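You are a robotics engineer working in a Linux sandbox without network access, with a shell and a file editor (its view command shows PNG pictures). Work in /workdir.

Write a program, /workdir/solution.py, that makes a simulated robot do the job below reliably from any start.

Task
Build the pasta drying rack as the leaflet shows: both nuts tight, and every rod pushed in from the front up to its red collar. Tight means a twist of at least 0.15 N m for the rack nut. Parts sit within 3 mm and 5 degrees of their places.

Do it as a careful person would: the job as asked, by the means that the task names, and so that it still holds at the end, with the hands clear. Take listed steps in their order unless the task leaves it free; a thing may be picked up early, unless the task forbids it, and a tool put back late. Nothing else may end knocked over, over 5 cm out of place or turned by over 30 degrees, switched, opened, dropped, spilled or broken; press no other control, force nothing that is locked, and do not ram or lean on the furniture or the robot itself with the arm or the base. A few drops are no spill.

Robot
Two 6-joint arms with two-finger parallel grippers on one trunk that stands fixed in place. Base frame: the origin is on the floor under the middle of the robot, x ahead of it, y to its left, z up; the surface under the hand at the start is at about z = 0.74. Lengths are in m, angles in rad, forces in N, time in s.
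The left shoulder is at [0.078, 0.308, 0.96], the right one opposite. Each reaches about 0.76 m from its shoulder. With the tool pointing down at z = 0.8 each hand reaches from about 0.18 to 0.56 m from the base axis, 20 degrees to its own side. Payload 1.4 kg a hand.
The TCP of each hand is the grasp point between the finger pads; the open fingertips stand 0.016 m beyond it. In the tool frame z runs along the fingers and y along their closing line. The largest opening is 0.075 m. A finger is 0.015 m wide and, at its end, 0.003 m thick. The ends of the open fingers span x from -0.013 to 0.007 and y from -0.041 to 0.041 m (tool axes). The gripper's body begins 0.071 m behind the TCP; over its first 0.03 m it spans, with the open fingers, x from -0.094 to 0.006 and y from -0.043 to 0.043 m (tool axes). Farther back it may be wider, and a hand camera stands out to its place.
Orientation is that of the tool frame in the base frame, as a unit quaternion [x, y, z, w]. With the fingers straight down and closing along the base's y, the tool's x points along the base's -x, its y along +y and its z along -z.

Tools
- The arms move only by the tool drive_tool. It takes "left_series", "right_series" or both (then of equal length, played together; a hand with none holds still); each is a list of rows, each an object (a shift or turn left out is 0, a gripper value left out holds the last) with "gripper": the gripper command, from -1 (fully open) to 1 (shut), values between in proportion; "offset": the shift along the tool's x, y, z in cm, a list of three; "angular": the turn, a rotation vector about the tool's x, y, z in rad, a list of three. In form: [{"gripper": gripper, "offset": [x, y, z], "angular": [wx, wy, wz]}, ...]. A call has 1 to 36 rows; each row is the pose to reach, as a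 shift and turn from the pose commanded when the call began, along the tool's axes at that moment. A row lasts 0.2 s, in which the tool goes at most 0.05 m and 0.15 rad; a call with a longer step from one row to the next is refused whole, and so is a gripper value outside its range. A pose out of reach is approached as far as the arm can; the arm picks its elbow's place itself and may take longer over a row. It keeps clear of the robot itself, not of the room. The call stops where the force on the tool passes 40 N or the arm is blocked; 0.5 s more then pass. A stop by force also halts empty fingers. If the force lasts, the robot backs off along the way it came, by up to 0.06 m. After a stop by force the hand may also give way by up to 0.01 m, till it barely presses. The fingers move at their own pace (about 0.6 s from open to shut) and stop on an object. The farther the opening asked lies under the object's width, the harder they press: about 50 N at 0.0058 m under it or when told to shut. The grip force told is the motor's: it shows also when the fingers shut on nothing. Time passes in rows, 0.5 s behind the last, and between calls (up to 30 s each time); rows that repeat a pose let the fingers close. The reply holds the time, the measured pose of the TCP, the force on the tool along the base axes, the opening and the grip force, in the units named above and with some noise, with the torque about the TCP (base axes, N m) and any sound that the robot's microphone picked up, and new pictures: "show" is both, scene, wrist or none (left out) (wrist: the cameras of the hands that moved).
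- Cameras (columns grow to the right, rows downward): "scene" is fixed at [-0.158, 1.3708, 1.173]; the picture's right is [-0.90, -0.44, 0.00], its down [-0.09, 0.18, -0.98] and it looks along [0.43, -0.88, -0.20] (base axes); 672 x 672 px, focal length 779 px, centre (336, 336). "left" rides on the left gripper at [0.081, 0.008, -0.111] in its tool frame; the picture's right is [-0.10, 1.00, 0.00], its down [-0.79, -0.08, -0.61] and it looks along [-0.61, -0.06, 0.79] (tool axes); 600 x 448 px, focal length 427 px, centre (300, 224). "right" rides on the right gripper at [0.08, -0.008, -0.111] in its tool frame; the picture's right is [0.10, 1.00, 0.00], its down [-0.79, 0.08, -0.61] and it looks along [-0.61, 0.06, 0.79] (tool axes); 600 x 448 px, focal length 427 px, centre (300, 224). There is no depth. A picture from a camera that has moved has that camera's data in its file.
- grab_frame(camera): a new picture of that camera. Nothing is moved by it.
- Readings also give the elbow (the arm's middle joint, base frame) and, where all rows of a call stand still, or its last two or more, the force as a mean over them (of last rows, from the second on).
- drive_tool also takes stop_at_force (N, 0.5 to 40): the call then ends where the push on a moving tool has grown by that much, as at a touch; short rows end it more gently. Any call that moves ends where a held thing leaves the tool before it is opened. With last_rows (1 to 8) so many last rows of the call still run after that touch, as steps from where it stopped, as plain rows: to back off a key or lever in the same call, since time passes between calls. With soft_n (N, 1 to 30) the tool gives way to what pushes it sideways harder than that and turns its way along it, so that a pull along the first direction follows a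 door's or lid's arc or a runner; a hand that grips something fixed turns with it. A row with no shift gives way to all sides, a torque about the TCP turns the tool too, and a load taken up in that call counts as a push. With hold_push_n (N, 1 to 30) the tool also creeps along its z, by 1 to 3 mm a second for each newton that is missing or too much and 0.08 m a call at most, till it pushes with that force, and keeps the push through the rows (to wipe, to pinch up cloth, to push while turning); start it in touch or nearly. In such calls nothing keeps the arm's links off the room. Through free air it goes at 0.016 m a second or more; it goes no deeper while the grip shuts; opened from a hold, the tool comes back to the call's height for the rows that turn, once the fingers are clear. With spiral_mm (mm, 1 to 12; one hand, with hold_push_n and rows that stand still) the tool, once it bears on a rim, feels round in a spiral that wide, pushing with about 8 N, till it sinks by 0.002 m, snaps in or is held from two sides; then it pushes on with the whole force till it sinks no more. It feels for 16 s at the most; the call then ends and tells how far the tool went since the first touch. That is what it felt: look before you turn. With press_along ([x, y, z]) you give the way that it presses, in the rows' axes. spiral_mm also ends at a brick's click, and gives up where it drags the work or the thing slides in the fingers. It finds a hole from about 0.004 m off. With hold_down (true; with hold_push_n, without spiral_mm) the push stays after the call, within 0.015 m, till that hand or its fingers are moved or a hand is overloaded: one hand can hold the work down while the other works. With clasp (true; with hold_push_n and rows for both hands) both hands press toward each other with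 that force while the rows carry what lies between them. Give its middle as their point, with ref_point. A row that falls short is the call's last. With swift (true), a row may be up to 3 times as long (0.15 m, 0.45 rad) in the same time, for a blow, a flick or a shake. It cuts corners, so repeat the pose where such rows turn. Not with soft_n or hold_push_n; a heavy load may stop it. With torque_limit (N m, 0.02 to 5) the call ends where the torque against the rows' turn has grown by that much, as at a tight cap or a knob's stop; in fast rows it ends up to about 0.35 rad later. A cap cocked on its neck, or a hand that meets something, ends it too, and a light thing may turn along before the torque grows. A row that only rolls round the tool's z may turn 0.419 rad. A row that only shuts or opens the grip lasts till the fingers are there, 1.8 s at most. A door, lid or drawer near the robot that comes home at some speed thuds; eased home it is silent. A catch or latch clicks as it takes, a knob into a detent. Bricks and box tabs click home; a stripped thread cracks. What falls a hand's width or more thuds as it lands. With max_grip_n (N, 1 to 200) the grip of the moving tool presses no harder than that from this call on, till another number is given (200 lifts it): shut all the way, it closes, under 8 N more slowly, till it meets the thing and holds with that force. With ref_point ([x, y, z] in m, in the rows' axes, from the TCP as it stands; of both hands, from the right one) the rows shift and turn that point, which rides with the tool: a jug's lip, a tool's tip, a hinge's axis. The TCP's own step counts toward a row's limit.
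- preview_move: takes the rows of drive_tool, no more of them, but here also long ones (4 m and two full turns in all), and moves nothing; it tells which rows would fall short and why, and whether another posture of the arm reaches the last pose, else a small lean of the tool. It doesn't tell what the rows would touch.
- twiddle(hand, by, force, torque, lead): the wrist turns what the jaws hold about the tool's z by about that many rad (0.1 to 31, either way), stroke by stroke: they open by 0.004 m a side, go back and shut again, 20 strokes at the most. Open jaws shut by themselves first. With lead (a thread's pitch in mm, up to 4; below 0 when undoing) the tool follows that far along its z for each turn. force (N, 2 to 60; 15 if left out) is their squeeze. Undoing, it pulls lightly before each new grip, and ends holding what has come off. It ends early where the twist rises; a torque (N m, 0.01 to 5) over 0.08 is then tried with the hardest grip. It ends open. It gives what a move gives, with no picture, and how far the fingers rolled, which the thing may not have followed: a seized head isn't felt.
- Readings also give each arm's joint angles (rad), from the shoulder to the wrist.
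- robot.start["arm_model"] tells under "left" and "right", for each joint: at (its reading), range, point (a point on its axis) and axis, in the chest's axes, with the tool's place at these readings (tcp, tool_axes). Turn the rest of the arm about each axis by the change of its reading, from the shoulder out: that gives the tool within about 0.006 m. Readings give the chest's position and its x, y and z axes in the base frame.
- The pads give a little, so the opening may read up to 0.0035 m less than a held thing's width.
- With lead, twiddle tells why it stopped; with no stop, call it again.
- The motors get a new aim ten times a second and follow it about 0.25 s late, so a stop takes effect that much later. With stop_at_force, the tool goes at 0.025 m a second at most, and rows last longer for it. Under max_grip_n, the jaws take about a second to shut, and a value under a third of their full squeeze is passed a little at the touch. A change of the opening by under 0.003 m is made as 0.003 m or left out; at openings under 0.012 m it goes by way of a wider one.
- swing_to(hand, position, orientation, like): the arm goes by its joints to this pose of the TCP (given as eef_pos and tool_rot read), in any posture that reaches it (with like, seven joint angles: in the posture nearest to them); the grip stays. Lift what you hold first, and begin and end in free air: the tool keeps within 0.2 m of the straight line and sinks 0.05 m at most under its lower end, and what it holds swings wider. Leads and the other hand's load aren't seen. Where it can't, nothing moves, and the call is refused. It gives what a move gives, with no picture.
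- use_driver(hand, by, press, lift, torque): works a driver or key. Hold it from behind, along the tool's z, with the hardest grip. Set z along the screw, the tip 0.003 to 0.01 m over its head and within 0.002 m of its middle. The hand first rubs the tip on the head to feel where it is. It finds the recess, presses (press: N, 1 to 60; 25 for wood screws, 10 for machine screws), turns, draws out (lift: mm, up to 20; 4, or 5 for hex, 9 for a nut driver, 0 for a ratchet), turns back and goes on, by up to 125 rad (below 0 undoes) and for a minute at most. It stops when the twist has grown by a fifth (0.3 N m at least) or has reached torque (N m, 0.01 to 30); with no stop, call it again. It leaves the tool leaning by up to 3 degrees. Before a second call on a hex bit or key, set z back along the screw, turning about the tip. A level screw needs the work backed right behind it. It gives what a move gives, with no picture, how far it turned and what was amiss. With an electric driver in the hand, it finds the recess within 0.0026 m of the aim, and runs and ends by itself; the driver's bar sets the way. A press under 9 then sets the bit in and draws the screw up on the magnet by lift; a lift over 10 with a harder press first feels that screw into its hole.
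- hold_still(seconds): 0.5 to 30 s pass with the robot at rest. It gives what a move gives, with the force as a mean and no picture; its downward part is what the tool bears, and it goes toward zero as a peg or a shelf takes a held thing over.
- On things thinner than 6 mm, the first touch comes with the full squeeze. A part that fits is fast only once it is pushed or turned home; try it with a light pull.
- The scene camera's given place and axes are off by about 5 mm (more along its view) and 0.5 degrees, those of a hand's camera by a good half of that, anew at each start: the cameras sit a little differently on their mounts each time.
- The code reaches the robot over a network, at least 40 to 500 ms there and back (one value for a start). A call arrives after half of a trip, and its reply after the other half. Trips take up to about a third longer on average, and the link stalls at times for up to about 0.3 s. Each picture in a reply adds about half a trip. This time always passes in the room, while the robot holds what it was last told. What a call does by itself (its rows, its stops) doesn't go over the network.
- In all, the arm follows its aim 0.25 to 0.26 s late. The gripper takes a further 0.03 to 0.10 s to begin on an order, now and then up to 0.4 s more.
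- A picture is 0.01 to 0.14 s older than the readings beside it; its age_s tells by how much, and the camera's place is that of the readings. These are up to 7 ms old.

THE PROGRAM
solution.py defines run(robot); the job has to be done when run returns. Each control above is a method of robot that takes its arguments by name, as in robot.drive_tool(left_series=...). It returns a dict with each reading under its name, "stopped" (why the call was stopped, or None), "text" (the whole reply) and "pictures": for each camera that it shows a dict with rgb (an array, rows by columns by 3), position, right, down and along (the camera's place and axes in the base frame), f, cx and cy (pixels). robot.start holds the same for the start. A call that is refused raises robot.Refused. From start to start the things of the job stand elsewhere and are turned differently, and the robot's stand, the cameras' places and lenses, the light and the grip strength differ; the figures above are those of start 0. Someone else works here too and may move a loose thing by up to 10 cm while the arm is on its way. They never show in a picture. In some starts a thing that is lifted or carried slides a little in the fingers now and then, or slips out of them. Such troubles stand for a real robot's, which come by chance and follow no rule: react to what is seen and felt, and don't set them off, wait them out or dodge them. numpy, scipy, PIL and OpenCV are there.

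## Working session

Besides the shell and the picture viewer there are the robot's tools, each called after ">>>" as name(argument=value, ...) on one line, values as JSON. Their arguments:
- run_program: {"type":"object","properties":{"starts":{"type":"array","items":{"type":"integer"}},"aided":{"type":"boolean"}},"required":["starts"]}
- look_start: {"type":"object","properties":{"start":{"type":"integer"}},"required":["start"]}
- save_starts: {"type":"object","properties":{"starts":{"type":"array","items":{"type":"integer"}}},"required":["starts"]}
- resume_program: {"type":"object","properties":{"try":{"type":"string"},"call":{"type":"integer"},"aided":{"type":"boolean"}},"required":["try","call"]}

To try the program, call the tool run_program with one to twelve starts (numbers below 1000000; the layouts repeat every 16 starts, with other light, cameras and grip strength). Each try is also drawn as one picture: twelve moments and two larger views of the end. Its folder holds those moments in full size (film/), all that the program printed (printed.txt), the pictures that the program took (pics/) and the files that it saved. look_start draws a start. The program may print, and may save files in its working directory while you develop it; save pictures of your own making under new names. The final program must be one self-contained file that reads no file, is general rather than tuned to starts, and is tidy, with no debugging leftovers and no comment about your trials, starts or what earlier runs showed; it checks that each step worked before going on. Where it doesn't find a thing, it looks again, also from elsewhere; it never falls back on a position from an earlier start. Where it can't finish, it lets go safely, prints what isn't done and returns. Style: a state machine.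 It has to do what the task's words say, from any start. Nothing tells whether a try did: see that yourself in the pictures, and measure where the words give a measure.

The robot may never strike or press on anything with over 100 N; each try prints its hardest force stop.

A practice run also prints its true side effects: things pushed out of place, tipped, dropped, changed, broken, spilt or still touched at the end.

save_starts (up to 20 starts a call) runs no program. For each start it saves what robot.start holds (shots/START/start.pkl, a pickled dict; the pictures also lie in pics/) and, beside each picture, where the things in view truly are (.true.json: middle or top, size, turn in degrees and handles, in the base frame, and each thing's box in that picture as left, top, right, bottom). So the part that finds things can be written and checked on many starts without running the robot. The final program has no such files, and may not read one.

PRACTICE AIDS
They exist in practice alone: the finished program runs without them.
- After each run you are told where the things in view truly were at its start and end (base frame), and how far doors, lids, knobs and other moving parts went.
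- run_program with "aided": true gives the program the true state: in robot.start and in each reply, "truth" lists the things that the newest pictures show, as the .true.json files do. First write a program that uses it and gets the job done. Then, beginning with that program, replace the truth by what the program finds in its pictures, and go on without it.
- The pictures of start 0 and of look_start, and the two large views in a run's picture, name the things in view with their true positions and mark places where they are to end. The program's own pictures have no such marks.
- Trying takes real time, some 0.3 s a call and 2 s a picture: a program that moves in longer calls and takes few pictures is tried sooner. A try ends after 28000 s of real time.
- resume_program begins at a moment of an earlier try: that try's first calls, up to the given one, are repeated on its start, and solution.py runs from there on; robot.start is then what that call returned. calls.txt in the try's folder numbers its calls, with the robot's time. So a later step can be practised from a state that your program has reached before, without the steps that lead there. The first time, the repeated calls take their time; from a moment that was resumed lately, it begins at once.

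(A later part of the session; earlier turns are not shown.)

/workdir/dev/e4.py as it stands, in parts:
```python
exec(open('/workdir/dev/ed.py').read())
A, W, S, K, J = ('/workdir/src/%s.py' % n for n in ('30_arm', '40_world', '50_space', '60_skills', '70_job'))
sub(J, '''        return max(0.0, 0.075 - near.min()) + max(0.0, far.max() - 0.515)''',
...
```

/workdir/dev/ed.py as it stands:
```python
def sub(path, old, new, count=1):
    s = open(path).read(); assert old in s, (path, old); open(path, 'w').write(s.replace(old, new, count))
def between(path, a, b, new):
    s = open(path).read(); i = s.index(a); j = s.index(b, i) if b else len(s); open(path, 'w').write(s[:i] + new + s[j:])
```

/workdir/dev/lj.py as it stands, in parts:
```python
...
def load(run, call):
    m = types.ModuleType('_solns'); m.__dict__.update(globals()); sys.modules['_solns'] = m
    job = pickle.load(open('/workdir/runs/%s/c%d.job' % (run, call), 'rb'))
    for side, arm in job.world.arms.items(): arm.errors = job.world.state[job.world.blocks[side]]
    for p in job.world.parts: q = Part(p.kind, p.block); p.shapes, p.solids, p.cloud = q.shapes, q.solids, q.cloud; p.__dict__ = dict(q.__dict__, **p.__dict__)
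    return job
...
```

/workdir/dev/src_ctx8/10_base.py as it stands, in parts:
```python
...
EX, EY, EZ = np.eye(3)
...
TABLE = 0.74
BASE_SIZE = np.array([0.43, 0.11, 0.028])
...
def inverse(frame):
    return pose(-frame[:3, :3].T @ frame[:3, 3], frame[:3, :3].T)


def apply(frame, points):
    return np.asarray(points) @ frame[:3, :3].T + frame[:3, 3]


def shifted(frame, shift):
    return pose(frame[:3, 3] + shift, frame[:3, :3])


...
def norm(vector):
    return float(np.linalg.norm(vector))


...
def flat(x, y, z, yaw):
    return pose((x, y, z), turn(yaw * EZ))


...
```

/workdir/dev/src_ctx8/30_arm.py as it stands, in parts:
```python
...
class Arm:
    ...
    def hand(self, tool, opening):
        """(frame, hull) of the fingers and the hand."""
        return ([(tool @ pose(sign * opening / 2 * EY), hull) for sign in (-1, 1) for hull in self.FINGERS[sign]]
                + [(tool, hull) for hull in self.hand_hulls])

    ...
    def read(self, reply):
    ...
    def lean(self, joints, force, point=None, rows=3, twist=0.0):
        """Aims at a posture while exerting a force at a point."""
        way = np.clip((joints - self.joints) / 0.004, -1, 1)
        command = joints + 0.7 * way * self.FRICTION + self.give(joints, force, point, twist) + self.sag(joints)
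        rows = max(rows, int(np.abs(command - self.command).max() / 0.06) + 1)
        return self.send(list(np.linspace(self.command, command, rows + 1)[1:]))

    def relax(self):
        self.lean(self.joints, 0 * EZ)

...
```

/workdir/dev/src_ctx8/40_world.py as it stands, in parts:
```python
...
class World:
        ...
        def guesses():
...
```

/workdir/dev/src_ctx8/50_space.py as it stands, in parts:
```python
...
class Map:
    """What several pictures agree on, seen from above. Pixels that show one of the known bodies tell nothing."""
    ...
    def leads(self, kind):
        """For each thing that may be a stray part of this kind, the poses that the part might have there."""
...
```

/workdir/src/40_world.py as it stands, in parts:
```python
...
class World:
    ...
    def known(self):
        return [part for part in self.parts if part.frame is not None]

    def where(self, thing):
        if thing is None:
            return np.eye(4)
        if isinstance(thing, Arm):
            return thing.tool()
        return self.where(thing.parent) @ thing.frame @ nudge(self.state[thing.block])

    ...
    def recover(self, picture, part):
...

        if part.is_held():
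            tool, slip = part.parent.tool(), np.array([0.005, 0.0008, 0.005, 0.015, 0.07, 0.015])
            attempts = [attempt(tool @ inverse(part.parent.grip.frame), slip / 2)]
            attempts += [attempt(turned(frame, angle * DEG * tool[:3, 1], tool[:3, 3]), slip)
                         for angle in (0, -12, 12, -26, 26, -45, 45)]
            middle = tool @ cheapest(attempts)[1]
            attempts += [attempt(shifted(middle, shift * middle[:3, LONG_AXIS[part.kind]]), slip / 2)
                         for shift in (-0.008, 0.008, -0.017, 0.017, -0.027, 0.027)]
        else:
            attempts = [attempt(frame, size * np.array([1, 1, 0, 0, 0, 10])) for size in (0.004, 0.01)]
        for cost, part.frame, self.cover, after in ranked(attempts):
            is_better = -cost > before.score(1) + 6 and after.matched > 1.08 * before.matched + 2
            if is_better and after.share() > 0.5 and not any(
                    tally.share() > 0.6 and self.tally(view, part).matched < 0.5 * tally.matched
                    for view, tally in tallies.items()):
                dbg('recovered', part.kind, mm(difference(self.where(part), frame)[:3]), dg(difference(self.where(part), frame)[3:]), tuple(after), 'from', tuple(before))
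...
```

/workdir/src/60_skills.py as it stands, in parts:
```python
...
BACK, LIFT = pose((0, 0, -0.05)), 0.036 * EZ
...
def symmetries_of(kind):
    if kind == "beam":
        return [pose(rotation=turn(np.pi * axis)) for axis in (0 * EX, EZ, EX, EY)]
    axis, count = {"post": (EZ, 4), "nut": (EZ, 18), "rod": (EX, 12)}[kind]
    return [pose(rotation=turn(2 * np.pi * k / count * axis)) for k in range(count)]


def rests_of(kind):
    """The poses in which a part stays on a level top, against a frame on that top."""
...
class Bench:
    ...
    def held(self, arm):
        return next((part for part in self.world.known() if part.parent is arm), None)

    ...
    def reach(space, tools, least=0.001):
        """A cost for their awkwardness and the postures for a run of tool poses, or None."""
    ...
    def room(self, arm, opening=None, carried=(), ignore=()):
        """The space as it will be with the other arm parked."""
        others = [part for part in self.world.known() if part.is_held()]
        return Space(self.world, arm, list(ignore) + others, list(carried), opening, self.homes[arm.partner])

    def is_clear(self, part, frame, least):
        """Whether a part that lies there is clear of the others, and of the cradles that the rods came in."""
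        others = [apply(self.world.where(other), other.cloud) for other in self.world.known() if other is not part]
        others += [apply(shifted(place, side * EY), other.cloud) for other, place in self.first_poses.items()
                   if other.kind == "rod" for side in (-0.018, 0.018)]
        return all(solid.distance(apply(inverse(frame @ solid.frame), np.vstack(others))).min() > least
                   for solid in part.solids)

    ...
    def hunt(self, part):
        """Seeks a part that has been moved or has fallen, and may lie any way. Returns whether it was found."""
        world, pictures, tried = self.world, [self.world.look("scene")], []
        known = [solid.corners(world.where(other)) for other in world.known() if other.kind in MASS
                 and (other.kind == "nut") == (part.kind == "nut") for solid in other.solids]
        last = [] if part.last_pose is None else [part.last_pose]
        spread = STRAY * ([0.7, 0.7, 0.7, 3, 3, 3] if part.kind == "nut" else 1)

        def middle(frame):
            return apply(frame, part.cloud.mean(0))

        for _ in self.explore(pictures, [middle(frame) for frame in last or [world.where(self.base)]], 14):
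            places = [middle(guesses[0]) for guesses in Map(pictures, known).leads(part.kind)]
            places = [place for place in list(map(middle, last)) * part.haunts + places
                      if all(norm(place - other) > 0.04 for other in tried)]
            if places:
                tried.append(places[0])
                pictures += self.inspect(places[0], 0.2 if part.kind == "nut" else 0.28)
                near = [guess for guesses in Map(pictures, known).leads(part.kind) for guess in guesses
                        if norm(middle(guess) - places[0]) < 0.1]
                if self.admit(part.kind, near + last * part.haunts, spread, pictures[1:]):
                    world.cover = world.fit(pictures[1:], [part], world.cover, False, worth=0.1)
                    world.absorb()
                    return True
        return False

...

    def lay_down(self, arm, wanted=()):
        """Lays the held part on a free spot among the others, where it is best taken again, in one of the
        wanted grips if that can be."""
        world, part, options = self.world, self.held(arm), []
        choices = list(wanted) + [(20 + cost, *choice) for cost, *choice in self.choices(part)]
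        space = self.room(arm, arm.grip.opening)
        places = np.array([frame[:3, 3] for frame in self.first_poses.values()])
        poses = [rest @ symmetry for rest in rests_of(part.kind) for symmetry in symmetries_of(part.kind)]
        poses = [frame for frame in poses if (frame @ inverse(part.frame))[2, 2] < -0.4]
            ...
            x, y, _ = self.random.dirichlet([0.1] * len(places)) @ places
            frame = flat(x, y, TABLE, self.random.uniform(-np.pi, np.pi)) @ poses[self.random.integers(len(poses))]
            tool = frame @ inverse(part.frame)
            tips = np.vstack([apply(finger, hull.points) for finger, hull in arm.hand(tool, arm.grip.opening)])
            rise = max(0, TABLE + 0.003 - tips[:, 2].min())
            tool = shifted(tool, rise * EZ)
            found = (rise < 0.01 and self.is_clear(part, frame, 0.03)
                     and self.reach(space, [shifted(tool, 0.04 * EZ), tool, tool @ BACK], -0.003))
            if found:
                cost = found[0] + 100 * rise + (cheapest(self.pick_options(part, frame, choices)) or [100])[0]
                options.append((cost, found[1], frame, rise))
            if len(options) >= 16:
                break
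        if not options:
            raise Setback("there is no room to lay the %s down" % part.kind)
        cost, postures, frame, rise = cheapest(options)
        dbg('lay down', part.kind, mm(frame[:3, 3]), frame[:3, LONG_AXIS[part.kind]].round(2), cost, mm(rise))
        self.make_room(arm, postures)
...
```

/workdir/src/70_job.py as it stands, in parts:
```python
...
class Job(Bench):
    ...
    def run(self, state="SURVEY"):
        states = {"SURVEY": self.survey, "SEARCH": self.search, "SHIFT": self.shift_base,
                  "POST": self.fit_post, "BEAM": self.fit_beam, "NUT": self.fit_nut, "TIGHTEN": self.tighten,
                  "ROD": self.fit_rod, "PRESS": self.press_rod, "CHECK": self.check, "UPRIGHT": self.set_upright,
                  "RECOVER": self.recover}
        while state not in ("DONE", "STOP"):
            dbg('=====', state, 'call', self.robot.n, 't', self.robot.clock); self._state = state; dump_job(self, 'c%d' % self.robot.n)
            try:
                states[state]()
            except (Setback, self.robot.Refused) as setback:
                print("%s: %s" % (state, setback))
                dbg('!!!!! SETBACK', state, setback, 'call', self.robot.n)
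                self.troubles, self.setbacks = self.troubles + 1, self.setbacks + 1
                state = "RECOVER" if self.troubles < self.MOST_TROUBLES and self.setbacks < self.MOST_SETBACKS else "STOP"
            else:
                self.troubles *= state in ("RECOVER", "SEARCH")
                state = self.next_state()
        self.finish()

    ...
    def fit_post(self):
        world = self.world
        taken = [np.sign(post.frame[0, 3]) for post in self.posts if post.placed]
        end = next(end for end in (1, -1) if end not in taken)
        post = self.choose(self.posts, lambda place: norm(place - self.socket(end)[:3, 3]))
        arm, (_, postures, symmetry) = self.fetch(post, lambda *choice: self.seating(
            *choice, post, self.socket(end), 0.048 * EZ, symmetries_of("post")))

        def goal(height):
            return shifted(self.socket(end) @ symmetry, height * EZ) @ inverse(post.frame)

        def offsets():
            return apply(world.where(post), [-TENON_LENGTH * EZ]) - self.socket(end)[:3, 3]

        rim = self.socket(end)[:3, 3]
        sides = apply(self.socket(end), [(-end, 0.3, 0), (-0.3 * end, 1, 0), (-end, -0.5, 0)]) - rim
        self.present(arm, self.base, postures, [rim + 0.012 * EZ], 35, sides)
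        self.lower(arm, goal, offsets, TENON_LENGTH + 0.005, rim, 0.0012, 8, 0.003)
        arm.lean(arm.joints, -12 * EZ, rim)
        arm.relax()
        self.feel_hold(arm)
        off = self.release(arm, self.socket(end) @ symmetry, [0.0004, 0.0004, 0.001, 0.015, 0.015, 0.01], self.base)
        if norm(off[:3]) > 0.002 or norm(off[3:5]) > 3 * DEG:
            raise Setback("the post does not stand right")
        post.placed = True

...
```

```bash
cd /workdir; cp -r src dev/src_ctx9; cat > /tmp/e.py <<'EOF'
exec(open('/workdir/dev/ed.py').read())
S, J, W, A = ('/workdir/src/%s.py' % n for n in ('60_skills', '70_job', '40_world', '30_arm'))
sub(S, """                near = [guess for guesses in Map(pictures, known).leads(part.kind) for guess in guesses
                        if norm(middle(guess) - places[0]) < 0.1]
""", """                near = [guess for guesses in Map(pictures, known).leads(part.kind)
                        if norm(middle(guesses[0]) - places[0]) < 0.13 for guess in guesses]
""")
sub(W, "for shift in (-0.008, 0.008, -0.017, 0.017, -0.027, 0.027)]", "for shift in (-0.008, 0.008, -0.017, 0.017, -0.027, 0.027, -0.039, 0.039)]")
sub(S, """    def is_clear(self, part, frame, least):
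        \"\"\"Whether a part that lies there is clear of the others, and of the cradles that the rods came in.\"\"\"
        others = [apply(self.world.where(other), other.cloud) for other in self.world.known() if other is not part]
""", """    def is_clear(self, part, frame, least, bed=None):
        \"\"\"Whether a part that lies there is clear of the others but its bed, and of the rods' cradles.\"\"\"
        others = [apply(self.world.where(other), other.cloud)
                  for other in self.world.known() if other not in (part, bed)]
""")
between(S, "    def lay_down(self, arm, wanted=()):", "            if found:\n                cost = found[0] + 100 * rise", '''    def any_spot(self, part):
        """A random level frame on the table among the parts or, for a post, on the base; and that bed."""
        if part.kind == "post" and self.random.random() < 0.3:
            x, y, yaw = self.random.uniform(-1, 1, 3) * (0.1, 0.03, 0.6)
            spot = flat(x, y, BASE_SIZE[2] / 2, yaw + np.pi * self.random.integers(2))
            return self.world.where(self.base) @ spot, self.base
        places = [frame[:2, 3] for frame in self.first_poses.values()]
        return flat(*self.random.dirichlet([0.1] * len(places)) @ places, TABLE, self.random.uniform(0, 2 * np.pi)), None

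    def lay_down(self, arm, wanted=()):
        """Lays the held part on a free spot where it is best taken again, in one of the wanted grips if that can be."""
        world, part, options = self.world, self.held(arm), []
        choices = list(wanted) + [(20 + cost, *choice) for cost, *choice in self.choices(part)]
        space = self.room(arm, arm.grip.opening)
        poses = [rest @ symmetry for rest in rests_of(part.kind) for symmetry in symmetries_of(part.kind)]
        poses = [frame for frame in poses if (frame @ inverse(part.frame))[2, 2] < -0.4]
        for _ in range(2000 if poses else 0):
            spot, bed = self.any_spot(part)
            frame = spot @ poses[self.random.integers(len(poses))]
            tool = frame @ inverse(part.frame)
            tips = np.vstack([apply(finger, hull.points) for finger, hull in arm.hand(tool, arm.grip.opening)])
            rise = max(0, spot[2, 3] + 0.003 - tips[:, 2].min())
            tool = shifted(tool, rise * EZ)
            found = (rise < 0.01 and self.is_clear(part, frame, 0.03, bed)
                     and self.reach(space, [shifted(tool, 0.04 * EZ), tool, tool @ BACK], -0.003))
''')
sub(A, '''        """Aims at a posture while exerting a force at a point."""
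''', '''        """Aims at a posture, or with None stays, while exerting a force at a point."""
        joints = self.joints if joints is None else joints
''')
sub(A, "self.lean(self.joints, 0 * EZ)", "self.lean(None, 0 * EZ)")
sub(J, "arm.lean(arm.joints, -12 * EZ, rim)", "arm.lean(None, -12 * EZ, rim)")
sub(J, "            except (Setback, self.robot.Refused) as setback:", "            except (Setback, self.robot.Refused, ValueError) as setback:")
EOF
python3 /tmp/e.py; cat dev/off.py | head -20
cat > /tmp/t5.py <<'EOF'
exec(open('/workdir/dev/lj.py').read())
job = load('039_start132', 757); self = job; world = job.world
arm = [a for a in job.arms if job.held(a)][0]; part = job.held(arm)
t = time.time()
try: job.lay_down(arm)
except Stop as e: print('stop', e, time.time() - t)
EOF
python3 /tmp/t5.py
```

```text
"""offline helpers: exec the sources, build a Job with true part poses for a saved start"""
import glob, json, pickle, sys
for f in sorted(glob.glob('/workdir/src/*.py')): exec(compile(open(f).read(), f, 'exec'))
np.set_printoptions(precision=4, suppress=True, linewidth=170)
def dbg(*a): pass
def mm(v): return (np.asarray(v) * 1000).round(1)
def dg(v): return np.degrees(v).round(1)
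class Fake:
    def __init__(s, n): s.start = pickle.load(open('/workdir/shots/%d/start.pkl' % n, 'rb'))
def truth(n):
    out = []
    for c in ('scene', 'left', 'right'):
        for t in json.load(open('/workdir/shots/%d/pics/000_%s.true.json' % (n, c)))['things']:
            if not any(u['name'] == t['name'] and u['centre'] == t['centre'] for u in out): out.append(t)
    return out
def true_job(n):
    job = Job(Fake(n)); w = job.world; z = np.zeros(6)
    for t in truth(n):
        c, yaw = t['centre'], t['yaw'] * DEG
        k = {'rack base': 'base', 'rack beam': 'beam', 'rack post': 'post', 'rack nut': 'nut', 'drying rod': 'rod', 'post rest': 'rest'}.get(t['name'])
stop drive 27.929186582565308
```

```bash
cd /workdir; sed -i 's/\* (0.1, 0.03, 0.6)/* (0.04, 0.03, 0.6)/' src/60_skills.py; python3 dev/final.py /tmp/final.py; awk 'length > 120 {print FILENAME": "FNR": "$0}' src/*.py | grep -v "dbg("
```

```text
unused in outline {'eye'}
unused in pick_up {'cost'}
unused in fit_rod {'world'}
unused in thread_rod {'sway'}
2536 lines; over 120: [(226, 122), (542, 121), (561, 124), (648, 122), (662, 129), (1268, 121), (1366, 121), (1367, 121), (1418, 123), (1869, 121), (1957, 122), (2055, 123), (2082, 131), (2392, 123), (2436, 128)]
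src/20_vision.py: 68:             cv2.fillConvexPoly(covered, cv2.convexHull(self.project(np.vstack([front, cut])).round().astype(np.int32)), 1)
src/30_arm.py: 137:         """How far the commands have to lead the joints for the tool to exert a force, and a twist about the vertical."""
src/30_arm.py: 156:         upper, lower, span = (way - normal * (way @ normal) for way in (points[2] - points[1], points[3] - points[2], span))
src/30_arm.py: 243:         """Follows a joint path, slowing at its ends and bends, leading each joint by its friction and exerting a push."""
src/30_arm.py: 257:         ahead, commands = np.clip(self.command - self.joints - self.give(self.joints, weight), -self.FRICTION, self.FRICTION), []
src/50_space.py: 172:             scores = self.read(layer, places[:30000, None] + (offsets + [ahead, 0]) @ turn(yaw * EZ)[:2, :2].T) @ weights
src/60_skills.py: 34:     return [Grip(pose((place, 0, height), hand_axes(0, pitch * DEG)), 2 * ROD_RADIUS, 0.021, abs(pitch - 30) / 30 + cost)
src/60_skills.py: 35:             for place, height, cost in ((-0.042, 0.005, 0), (0.05, 0.005, 1.5), (-0.042, 0.0115, 2), (0.05, 0.0135, 3.5),
src/60_skills.py: 86:                    ((0.29, 0.28, 0.945), -40, 50, 0), ((0.33, 0.18, 1.0), -30, 40, 40), ((0.30, 0.12, 1.02), -50, 45, -50),
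src/60_skills.py: 546:         return flat(*self.random.dirichlet([0.1] * len(places)) @ places, TABLE, self.random.uniform(0, 2 * np.pi)), None
src/70_job.py: 29:                 state = "RECOVER" if self.troubles < self.MOST_TROUBLES and self.setbacks < self.MOST_SETBACKS else "STOP"
src/70_job.py: 128:         """By how much a rack on a base at this pose would be too near or too far for the rods, or too far for the nuts."""
src/70_job.py: 156:         for way, length in itertools.product([sign * axis for sign in (-1, 1) for axis in frame[:3, :2].T], (0.015, 0.025, 0.033)):
src/70_job.py: 475:         holes = [hole for hole in HOLES if not any(rod.placed and abs(rod.frame[0, 3] - hole) < 0.01 for rod in self.rods)]
src/70_job.py: 520:             self.line_up(arm, lambda: shifted(goal(ROD_STROKE + 0.004), aside), tip(-0.004) + aside, lambda: miss(aside), 0.001)
```

```bash
cd /workdir; sed -n 60,158p src/10_base.py; sed -n 1,120p src/20_vision.py
```

```text
    if rotation is not None:
        result[:3, :3] = rotation
    return result


def nudge(six):
    return pose(six[:3], turn(six[3:]))


def inverse(frame):
    return pose(-frame[:3, :3].T @ frame[:3, 3], frame[:3, :3].T)


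def apply(frame, points):
    return np.asarray(points) @ frame[:3, :3].T + frame[:3, 3]


def shifted(frame, shift):
    return pose(frame[:3, 3] + shift, frame[:3, :3])


def turned(frame, vector, pivot):
    rotation = turn(vector)
    return pose(pivot - rotation @ pivot, rotation) @ frame


def difference(goal, frame):
    """Shift and rotation vector, in world axes, that take frame to goal."""
    return np.r_[goal[:3, 3] - frame[:3, 3], rotvec(goal[:3, :3] @ frame[:3, :3].T)]


def cross(a, b):
    a, b = np.asarray(a), np.asarray(b)
    return a[..., [1, 2, 0]] * b[..., [2, 0, 1]] - a[..., [2, 0, 1]] * b[..., [1, 2, 0]]


def adjoint(frame):
    """Maps a small motion in the frame's own axes to a twist about the world's origin."""
    result = np.zeros((6, 6))
    result[:3, :3] = result[3:, 3:] = frame[:3, :3]
    result[:3, 3:] = cross(frame[:3, 3], frame[:3, :3].T).T
    return result


def norm(vector):
    return float(np.linalg.norm(vector))


def unit(vector):
    return np.asarray(vector) / (np.linalg.norm(vector, axis=-1, keepdims=True) + 1e-12)


def heading(vector):
    return float(np.arctan2(vector[1], vector[0]))


def wrap(angle, period=2 * np.pi):
    return (angle + period / 2) % period - period / 2


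def cheapest(options):
    """The option whose first entry, its cost, is least; None if there is none."""
    return min(options, key=lambda option: option[0], default=None)


def ranked(options):
    return sorted(options, key=lambda option: option[0])


def ramp(value, zero, one):
    return np.clip((value - zero) / (one - zero), 0, 1)


def flat(x, y, z, yaw):
    return pose((x, y, z), turn(yaw * EZ))


def along_x(position, way):
    """A frame whose x runs along way and whose y is level."""
    return flat(*position, heading(way)) @ pose(rotation=turn(-np.arcsin(unit(way)[2]) * EY))


def hand_axes(yaw, pitch, roll=0.0):
    """Fingers down and closing along y, then leant forward by pitch and swung round by yaw."""
    return turn(yaw * EZ) @ turn(-pitch * EY) @ np.diag([-1.0, 1, -1]) @ turn(roll * EZ)


def corners(low, high):
    return np.array(list(itertools.product(*zip(low, high))), float)


def prism(start, end, radius):
    axis = unit(np.subtract(end, start))
    side = unit(cross(axis, np.eye(3)[np.argmin(np.abs(axis))]))
    angles = np.arange(8)[:, None] * np.pi / 4
    ring = radius * (np.cos(angles) * side + np.sin(angles) * cross(axis, side))
    return np.vstack([ring + start, ring + end])


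# ---------------------------------------------------------------- pictures and outlines

def likeness(colours, kind):
    """How well white-balanced colours fit a material, from 0 to 1."""
    red, green, blue = (colours[..., i] + 3 for i in range(3))
    warm, yellow = np.log(red / green), np.log(green / blue)
    if kind == "wood":
        return ramp(yellow, 0.15, 0.3) * ramp(warm, 0.05, 0.12) * ramp(warm - yellow, 0.05, -0.05)
    if kind == "lit wood":
        return likeness(colours, "wood") * ramp(red, 100, 130)
    if kind == "brown":
        return (ramp(warm, 0.05, 0.18) * ramp(warm - yellow, -0.12, 0.0) * ramp(red, 190, 150)
                * ramp(warm - yellow, 0.8, 0.6))
    if kind == "red":
        return ramp(warm, 0.5, 0.75) * ramp(warm - yellow, 0.35, 0.55)
    if kind == "green":
        return ramp(warm, -0.15, -0.35) * ramp(yellow, -0.05, 0.05)
    if kind == "greenish":
        return ramp(warm, 0.06, -0.15) * ramp(green, 150, 110)
    return ramp(np.abs(warm), 0.2, 0.1) * ramp(np.abs(yellow), 0.25, 0.15) * ramp(green, 115, 85)


def camera_pose(data):
    axes = Rotation.from_matrix(np.array([data["right"], data["down"], data["along"]]).T)
    return pose(data["position"], axes.as_matrix())


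class Picture:
    def __init__(self, camera, data, cast=1.0):
        self.camera = camera
        self.focal = data["f"]
        self.centre = np.array([data["cx"], data["cy"]]) - 0.5
        self.told = self.frame = camera_pose(data)
        self.posture = None
        self.image = (np.asarray(data["rgb"]) / cast).astype(np.float32)
        self.depth = np.zeros(self.image.shape[:2], np.float32)

    def colour_cast(self):
        """The tint of the white table top."""
        grid = np.mgrid[0.22:0.6:0.004, -0.5:0.5:0.004, TABLE:TABLE + 1].T[0]
        colours = self.sample(self.project(apply(inverse(self.frame), grid)), self.image).reshape(-1, 3)
        top = colours.max(1)
        grey = colours[(colours.min(1) > 0.75 * top) & (top > 90) & (top < 252)]
        if len(grey) < 100:
            return 1.0
        grey = grey[grey[:, 2] >= np.percentile(grey[:, 2], 60)]
        return np.median(grey / grey.mean(1, keepdims=True), 0)

    def project(self, points):
        """Pixels of points that are given in the camera's axes."""
        return self.centre + self.focal * points[..., :2] / np.maximum(points[..., 2:], 1e-3)

    def sample(self, pixels, layer):
        return cv2.remap(layer, pixels.astype(np.float32), None, cv2.INTER_LINEAR)

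    def is_free(self, pixels, depths):
        """Whether what lies at these pixels and depths is in the picture and not behind the robot."""
        column, row = (np.clip(pixels[..., i].round().astype(int), 0, self.depth.shape[1 - i] - 1) for i in range(2))
        return (self.depth[row, column] > depths) & (depths > 0.03)

    def covered_by(self, points):
        """Which pixels a convex body covers, and its least depth."""
        points, covered = apply(inverse(self.frame), points), np.zeros(self.depth.shape, np.uint8)
        front, back = points[points[:, 2] > 0.02], points[points[:, 2] <= 0.02]
        if len(front):
            share = (front[:, None, 2:] - 0.02) / (front[:, None, 2:] - back[:, 2:])
            cut = (front[:, None] + share * (back - front[:, None])).reshape(-1, 3)
            cv2.fillConvexPoly(covered, cv2.convexHull(self.project(np.vstack([front, cut])).round().astype(np.int32)), 1)
        return covered > 0, points[:, 2].min()

    def mask_out(self, hulls):
        """Notes for each pixel how near the robot comes in it."""
        self.depth[:] = 0
        self.depth[2:-2, 2:-2] = 10
        for covered, depth in map(self.covered_by, hulls):
            self.depth[covered] = np.minimum(self.depth[covered], depth)
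        self.depth = cv2.erode(self.depth, np.ones((7, 7), np.uint8))

    def find_edges(self, pixels, depths, normals, shape, reaches):
        """Offsets and scores of the best edges of a material along each normal, within its reach, and
        whether no edge can be expected there since the background is of the same colour."""
        reach = np.ceil(reaches.max())
        along = np.arange(-reach - 4, reach + 4.01, 0.5)
        line = pixels[:, None] + along[:, None] * normals[:, None]
        tangents = normals[:, None, ::-1] * [1, -1]
        colours = sum(self.sample(line + k * tangents, self.image) for k in (-1.5, 0, 1.5)) / 3
        colours = cv2.GaussianBlur(colours, (5, 1), 1.0)
        slope = np.linalg.norm(colours[:, 9:-7] - colours[:, 7:-9], axis=2)
        alike = likeness(colours, shape.kind)
        score = ramp(slope / (colours[:, 8:-8].mean(2) + 20), 0.02, 0.2) ** 0.5
        score *= (alike[:, 1:-15] + alike[:, 3:-13]) / 2
        if shape.outer:
            score *= 1 - 0.45 * (alike[:, 15:-1] + alike[:, 13:-3])
        else:
            score *= colours[:, 4:-12].mean(2) > colours[:, 12:-4].mean(2)
        peak = np.zeros(slope.shape, bool)
        peak[:, 1:-1] = (slope[:, 1:-1] >= slope[:, :-2]) & (slope[:, 1:-1] > slope[:, 2:])
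        peak &= slope >= 0.6 * cv2.dilate(slope, np.ones((1, 11), np.uint8))
        peak &= self.is_free(line[:, 8:-8], depths[:, None]) & (np.abs(along[8:-8]) <= reaches[:, None] + 1)
        fine = np.zeros_like(slope)
        bend = np.minimum(slope[:, :-2] - 2 * slope[:, 1:-1] + slope[:, 2:], -1e-6)
        fine[:, 1:-1] = 0.25 * (slope[:, :-2] - slope[:, 2:]) / bend
        best = np.argsort(-score * peak, 1)[:, :4]
        inside, outside = alike[:, len(along) // 2 - 6], alike[:, len(along) // 2 + 6]
        return (np.take_along_axis(along[8:-8] + fine * peak, best, 1), np.take_along_axis(score * peak, best, 1),
                shape.outer & (inside > 0.4) & (outside > 0.4))


class Shape:
    """A piece of a part. outline(eye) gives edge points, their directions and outward directions."""
    outer = True
    half = None

    def __init__(self, kind, frame):
        self.kind, self.frame = kind, frame

    def hides(self, eye, points):
        rays = points - eye + 1e-12
        near, far = (-self.half - eye) / rays, (self.half - eye) / rays
        enter, leave = np.minimum(near, far).max(1), np.maximum(near, far).min(1)
```

```bash
cd /workdir; sed -n 1,150p src/30_arm.py; sed -n 1,110p src/50_space.py
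```

```text
# ---------------------------------------------------------------- arms

class Hull:
    def __init__(self, points):
        hull = ConvexHull(points)
        self.points = np.array(points, float)[hull.vertices]
        self.planes = np.unique(hull.equations.round(5), axis=0)
        self.centre = self.points.mean(0)
        pairs = {tuple(sorted(pair)) for face in hull.simplices for pair in itertools.combinations(face, 2)}
        skin = np.vstack([np.linspace(points[a], points[b], int(norm(points[a] - points[b]) / 0.025) + 2)
                          for a, b in pairs])
        self.skin = skin[np.unique((skin / 0.02).round(), axis=0, return_index=True)[1]]
        self.radius = np.linalg.norm(self.points - self.centre, axis=1).max()

    def distance(self, points):
        near = points[((points - self.centre) ** 2).sum(1) < (self.radius + 0.04) ** 2]
        return (near @ self.planes[:, :3].T + self.planes[:, 3]).max(1).min() if len(near) else 0.04


def finger_hulls(sign):
    def section(z, front, thick):
        return corners((front, 0, z), (0.007, sign * thick, z))
    return [Hull(np.vstack([section(0.016, -0.013, 0.003), section(-0.012, -0.03, 0.009)])),
            Hull(np.vstack([section(-0.012, -0.03, 0.009), section(-0.055, -0.094, 0.027)])),
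            Hull(corners((-0.094, -sign * 0.045, -0.072), (0.007, sign * 0.026, -0.058)))]


class Arm:
    """Kinematics, error model and motion of one arm.

    The errors are: shift (3) and tilt (2) of the mount, joint offsets (6), sag of joints 2 to 5 (4),
    play of joint 1 (1), slop that changes as the joints move (6), and the camera's seat (6)."""
    ERROR_MEAN = np.r_[0.005, 0, 0, 0, -0.018, np.zeros(6), 0.0006, 0.0006, 0.006, 0.01, 0.0025, np.zeros(12)]
    ERROR_SPREAD = np.r_[0.01, 0.005, 0.005, 0.008, 0.012, 0.015, 0.02, 0.02, 0.04, 0.04, 0.03,
                         0.0004, 0.0004, 0.002, 0.004, 0.0007,
                         0.001, 0.0008, 0.0008, 0.0015, 0.0015, 0.0015, 0.002, 0.002, 0.004, [0.005] * 3]
    SLOP = slice(16, 22)
    FRICTION = np.array([0.005, 0.009, 0.009, 0.007, 0.0055, 0.0065])
    BACKLASH = np.array([0, 0.006, 0, 0.002, 0.0013, 0])
    STIFFNESS = np.array([80, 80, 80, 10, 10, 10])
    LEAST_ELBOW = 0.54
    FINGERS = {sign: finger_hulls(sign) for sign in (-1, 1)}

    def __init__(self, robot, side, errors):
        self.robot, self.side, self.errors, self.partner = robot, side, errors, None
        self.sign = 1 if side == "left" else -1
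        start = robot.start
        model = start["arm_model"][side]
        chest = pose(start["chest position"], np.array(start["chest axes"]).T)
        self.live = [i for i, axis in enumerate(model["axis"]) if any(axis)]
        self.rest, self.limits = np.array(model["at"])[self.live], np.array(model["range"])[self.live]
        self.limits[2, 0] = self.LEAST_ELBOW
        self.points = apply(chest, model["point"])[self.live]
        self.axes = unit(np.array(model["axis"])[self.live] @ chest[:3, :3].T)
        self.tool_rest = chest @ pose(model["tcp"], Rotation.from_matrix(np.array(model["tool_axes"]).T).as_matrix())
        self.seat = inverse(self.tool_rest) @ camera_pose(start["pictures"][side])
        self.wrist = self.points[4] + self.axes[4] * ((self.points[5] - self.points[4]) @ self.axes[4])
        point, out = self.points, unit(self.points[4] - self.tool_rest[:3, 3]) @ self.axes[4]
        forearm = point[3] - point[2]
        outward = cross(self.axes[2], unit(forearm))
        knuckle = point[2] + 0.06 * forearm + 0.058 * outward * np.sign(outward @ (point[2] - point[1]))
        self.link_hulls = [(1, Hull(prism(point[1] - 0.03 * unit(point[2] - point[1]), point[2], 0.044))),
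                           (2, Hull(np.vstack([prism(knuckle, point[3], 0.037), prism(point[2], knuckle, 0.042)]))),
                           (3, Hull(prism(point[3], point[4], 0.04))),
                           (3, Hull(prism(point[4], point[4] + 0.055 * np.sign(out) * self.axes[4], 0.036)))]
        self.hand_hulls = [Hull(corners((-0.094, -0.045, -0.101), (0.007, 0.045, -0.071))),
                           Hull(prism((-0.044, 0, -0.1), (-0.044, 0, -0.205), 0.036))]
        self.camera_hull = Hull(np.vstack([apply(self.seat, corners((-0.016, -0.016, -0.03), (0.016, 0.016, 0))),
                                           prism((-0.02, 0, -0.115), (-0.02, 0, -0.13), 0.008)]))
        self.joints = self.command = self.rest.copy()
        self.play, self.load, self.travel = 0.0, 0.0, np.zeros(6)
        self.grip = self.retreat = None
        self.adrift = False
        self.read(start)

    def chain(self, joints):
        """Motions of the links from the rest posture, with the joints' points and axes."""
        links, frame = np.empty((6, 4, 4)), np.eye(4)
        for i in range(6):
            frame = links[i] = frame @ turned(np.eye(4), self.axes[i] * (joints[i] - self.rest[i]), self.points[i])
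        rotations = links[:, :3, :3]
        return (links, np.einsum("nij,nj->ni", rotations, self.points) + links[:, :3, 3],
                np.einsum("nij,nj->ni", rotations, self.axes))

    def nominal(self, joints):
        links, points, axes = self.chain(joints)
        return links[5] @ self.tool_rest, points, axes

    def lead_of_wrist(self, joints):
        """How far the wrist is ahead of the first joint's axis. On that axis a tool pose leaves the posture open."""
        links = self.chain(joints)[0]
        ahead = unit(cross(self.axes[0], cross(self.wrist - self.points[0], self.axes[0])))
        return (apply(inverse(links[0]) @ links[3], self.wrist) - self.points[0]) @ ahead

    def weight_torques(self, joints):
        tool, points, axes = self.nominal(joints)
        places = np.array([points[1], (points[1] + points[2]) / 2, (points[2] + points[3]) / 2, points[4], points[5],
                           apply(tool, (-0.04, 0, -0.085)), tool[:3, 3]])
        weights = 9.81 * np.array([0, 1.3, 1.0, 0.45, 0.4, 0.7, self.load])
        beyond = np.cumsum(weights[::-1])[::-1][:6, None]
        moments = np.cumsum((places * weights[:, None])[::-1], 0)[::-1][:6] - beyond * points
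        return (cross(moments, -EZ) * axes).sum(1)

    def true_chain(self, joints, play=None):
        errors = self.errors
        torques = self.weight_torques(joints)
        angles = joints + errors[5:11] + errors[self.SLOP] + self.BACKLASH * np.tanh(torques / 0.03)
        angles[1:5] += errors[11:15] * torques[1:5]
        angles[0] -= errors[15] * (self.play if play is None else play)
        mount = shifted(turned(np.eye(4), np.r_[errors[3:5], 0], self.points[0]), errors[:3])
        links, points, axes = self.chain(angles)
        return mount @ links, apply(mount, points), axes @ mount[:3, :3].T

    def true(self, joints, play=None):
        links, points, axes = self.true_chain(joints, play)
        return links[5] @ self.tool_rest, points, axes

    def tool(self):
        return self.true(self.joints)[0]

    def camera_seat(self):
        return self.seat @ nudge(self.errors[22:])

    def sensitivity(self, joints, play):
        """The tool's twist for a change in each error."""
        _, points, axes = self.true(joints, play)
        screws = np.hstack([cross(points, axes), axes]).T
        return np.hstack([adjoint(pose(self.points[0]))[:, :5], screws,
                          (screws * self.weight_torques(joints))[:, 1:5], -play * screws[:, :1], screws,
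                          np.zeros((6, 6))])

    def jacobian(self, joints, point=None):
        tool, points, axes = self.true(joints)
        return np.hstack([cross(axes, (tool[:3, 3] if point is None else point) - points), axes]).T

    def give(self, joints, force, point=None, twist=0.0):
        """How far the commands have to lead the joints for the tool to exert a force, and a twist about the vertical."""
        return self.jacobian(joints, point).T @ np.r_[force, twist * EZ] / self.STIFFNESS

    def sag(self, joints):
        return self.give(joints, 9.81 * self.load * EZ)

    def guess(self, goal):
        """The posture of the faultless arm for a tool pose, in closed form; None if it is far out of reach."""
        def angle(axis, old, new):
            return np.arctan2(axis @ cross(old, new), old @ new - (axis @ old) * (axis @ new))

        points, axes, normal = self.points, self.axes, self.axes[1]
        motion = goal @ inverse(self.tool_rest)
        swing = angle(axes[0], self.wrist - points[0], apply(motion, self.wrist) - points[0])
# ---------------------------------------------------------------- free space

class Space:
    """What an arm, with whatever it carries, has to keep clear of."""

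    def __init__(self, world, arm, ignore=(), carried=None, opening=None, partner_at=None):
        self.arm, self.opening = arm, opening
        if carried is None:
            carried = [(part, part.frame) for part in world.known() if part.parent is arm]
        self.carried = carried
        self.locals = np.array([inverse(solid.frame) for solid in KEEP_OUT])
        self.halves = np.array([solid.half for solid in KEEP_OUT])
        self.cloud = STAND_CLOUD
        self.partner_hulls = arm.partner.hulls(partner_at)
        self.partner_cloud = np.vstack([apply(frame, hull.skin) for frame, hull in self.partner_hulls])
        for part in world.known():
            if part not in ignore and part not in dict(carried):
                moves = part.parent is arm.partner and partner_at is not None
                self.add(part, self.partner_hulls[-1][0] @ part.frame if moves else world.where(part))
        for part in world.parts:
            if part.frame is None and part.haunts:
                self.add(part, part.last_pose)

    def add(self, part, frame):
        self.locals = np.vstack([self.locals, [inverse(frame @ solid.frame) for solid in part.solids]])
        self.halves = np.vstack([self.halves, [solid.half for solid in part.solids]])
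        self.cloud = np.vstack([self.cloud, apply(frame, part.cloud)])

    def gap_of(self, points):
        local = points @ self.locals[:, :3, :3].transpose(0, 2, 1) + self.locals[:, None, :3, 3]
        return min((np.abs(local) - self.halves[:, None]).max(2).min(), points[:, 2].min() - TABLE)

    def in_sight(self, eye, target):
        ray = np.linspace(eye, target + 0.035 * unit(eye - target), 40)
        return self.gap_of(ray) > 0.004 and all(hull.distance(apply(inverse(frame), ray)) > 0.008
                                                for frame, hull in self.partner_hulls)

    def partner_gap(self, postures):
        return min(hull.distance(apply(inverse(frame), self.partner_cloud))
                   for joints in postures for frame, hull in self.arm.hulls(joints, self.opening))

    def gap(self, joints):
        """The least distance between the arm or its load and anything else. The robot keeps clear of its
        stand by its readings, so the hand has to be clear of it by these as well."""
        hulls = self.arm.hulls(joints, self.opening)
        hand = np.vstack([apply(frame, hull.skin) for frame, hull in hulls[:8] + hulls[-1:]])
        gaps = [self.gap_of(np.vstack([apply(frame, hull.points) for frame, hull in hulls[:8] + hulls[9:]])),
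                hulls[8][1].distance(apply(inverse(hulls[8][0]), hand)) + 0.004, self.arm.lead_of_wrist(joints) - 0.015]
        if hand[:, 0].min() < 0.21:
            as_read = apply(self.arm.nominal(joints)[0] @ inverse(hulls[-1][0]), hand)
            gaps += [solid.distance(apply(inverse(solid.frame), as_read)).min() for solid in ROBOT_STAND]
        for frame, hull in hulls:
            local = inverse(frame)
            gaps += [hull.distance(apply(local, self.cloud)), hull.distance(apply(local, self.partner_cloud)) - 0.01]
        for part, grip in self.carried:
            frame = hulls[-1][0] @ grip
            points = apply(frame, part.cloud)
            gaps.append(self.gap_of(points))
            gaps += [hull.distance(apply(inverse(link), points)) for link, hull in hulls[8:10]]
            for solid in part.solids:
                local = inverse(frame @ solid.frame)
                gaps += [solid.distance(apply(local, self.cloud)).min(),
                         solid.distance(apply(local, self.partner_cloud)).min() - 0.01]
        return min(gaps)

    @staticmethod
    def straight(start, end, is_free):
        count = int(np.abs(end - start).max() / 0.04) + 2
        path = np.linspace(start, end, count)
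        order = sorted(range(1, count), key=lambda i: -(i & -i))
        return list(path[1:]) if all(is_free(path[i]) for i in order) else None

    def route(self, end):
        """A joint path from the arm's place to end, or None. It keeps the wider of the margins if it can."""
        start = self.arm.joints
        ends = [(joints, 0.8 * self.gap(joints) - 0.001) for joints in (start, end)]
        for margin, growth, tries in ((0.022, 0.05, 150), (0.015, 0.0, 500)) if ends[1][1] > -0.0035 else ():
            path = self.connect(start, end, tries, lambda joints: self.gap(joints) > min(
                [margin] + [gap + growth * norm(joints - other) for other, gap in ends]))
            if path:
                return path
        return None

    def connect(self, start, end, tries, is_free):
        """Grows a tree of postures from either end till the two meet."""
        arm, path = self.arm, self.straight(start, end, is_free)
        if path:
            return path
        random = np.random.default_rng(0)
        trees = [[(start, [])], [(end, [])]]
        for count in range(tries):
            grown, other = trees[count % 2], trees[1 - count % 2]
            joints, way = grown[random.integers(len(grown)) if count > 40 else 0]
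            shift = random.normal(0, 0.04, 3) + [-0.03, 0, 0.04]
            step = np.linalg.lstsq(arm.jacobian(joints), np.r_[shift, random.normal(0, 0.1, 3)], rcond=0.05)[0]
            via = np.clip(joints + step * min(1, 0.6 / np.abs(step).max()), *(arm.limits + [0.04, -0.04]).T)
            leg = is_free(via) and self.straight(joints, via, is_free)
            if not leg:
                continue
            grown.append((via, way + leg))
            goal, back = min(other, key=lambda node: norm(node[0] - via) + 0.02 * len(node[1]))
            bridge = self.straight(via, goal, is_free)
            if bridge:
                path = [grown[0][0]] + way + leg + bridge[:-1] + back[::-1] + [other[0][0]]
                return (path if count % 2 == 0 else path[::-1])[1:]
        return None


# ---------------------------------------------------------------- finding things
```

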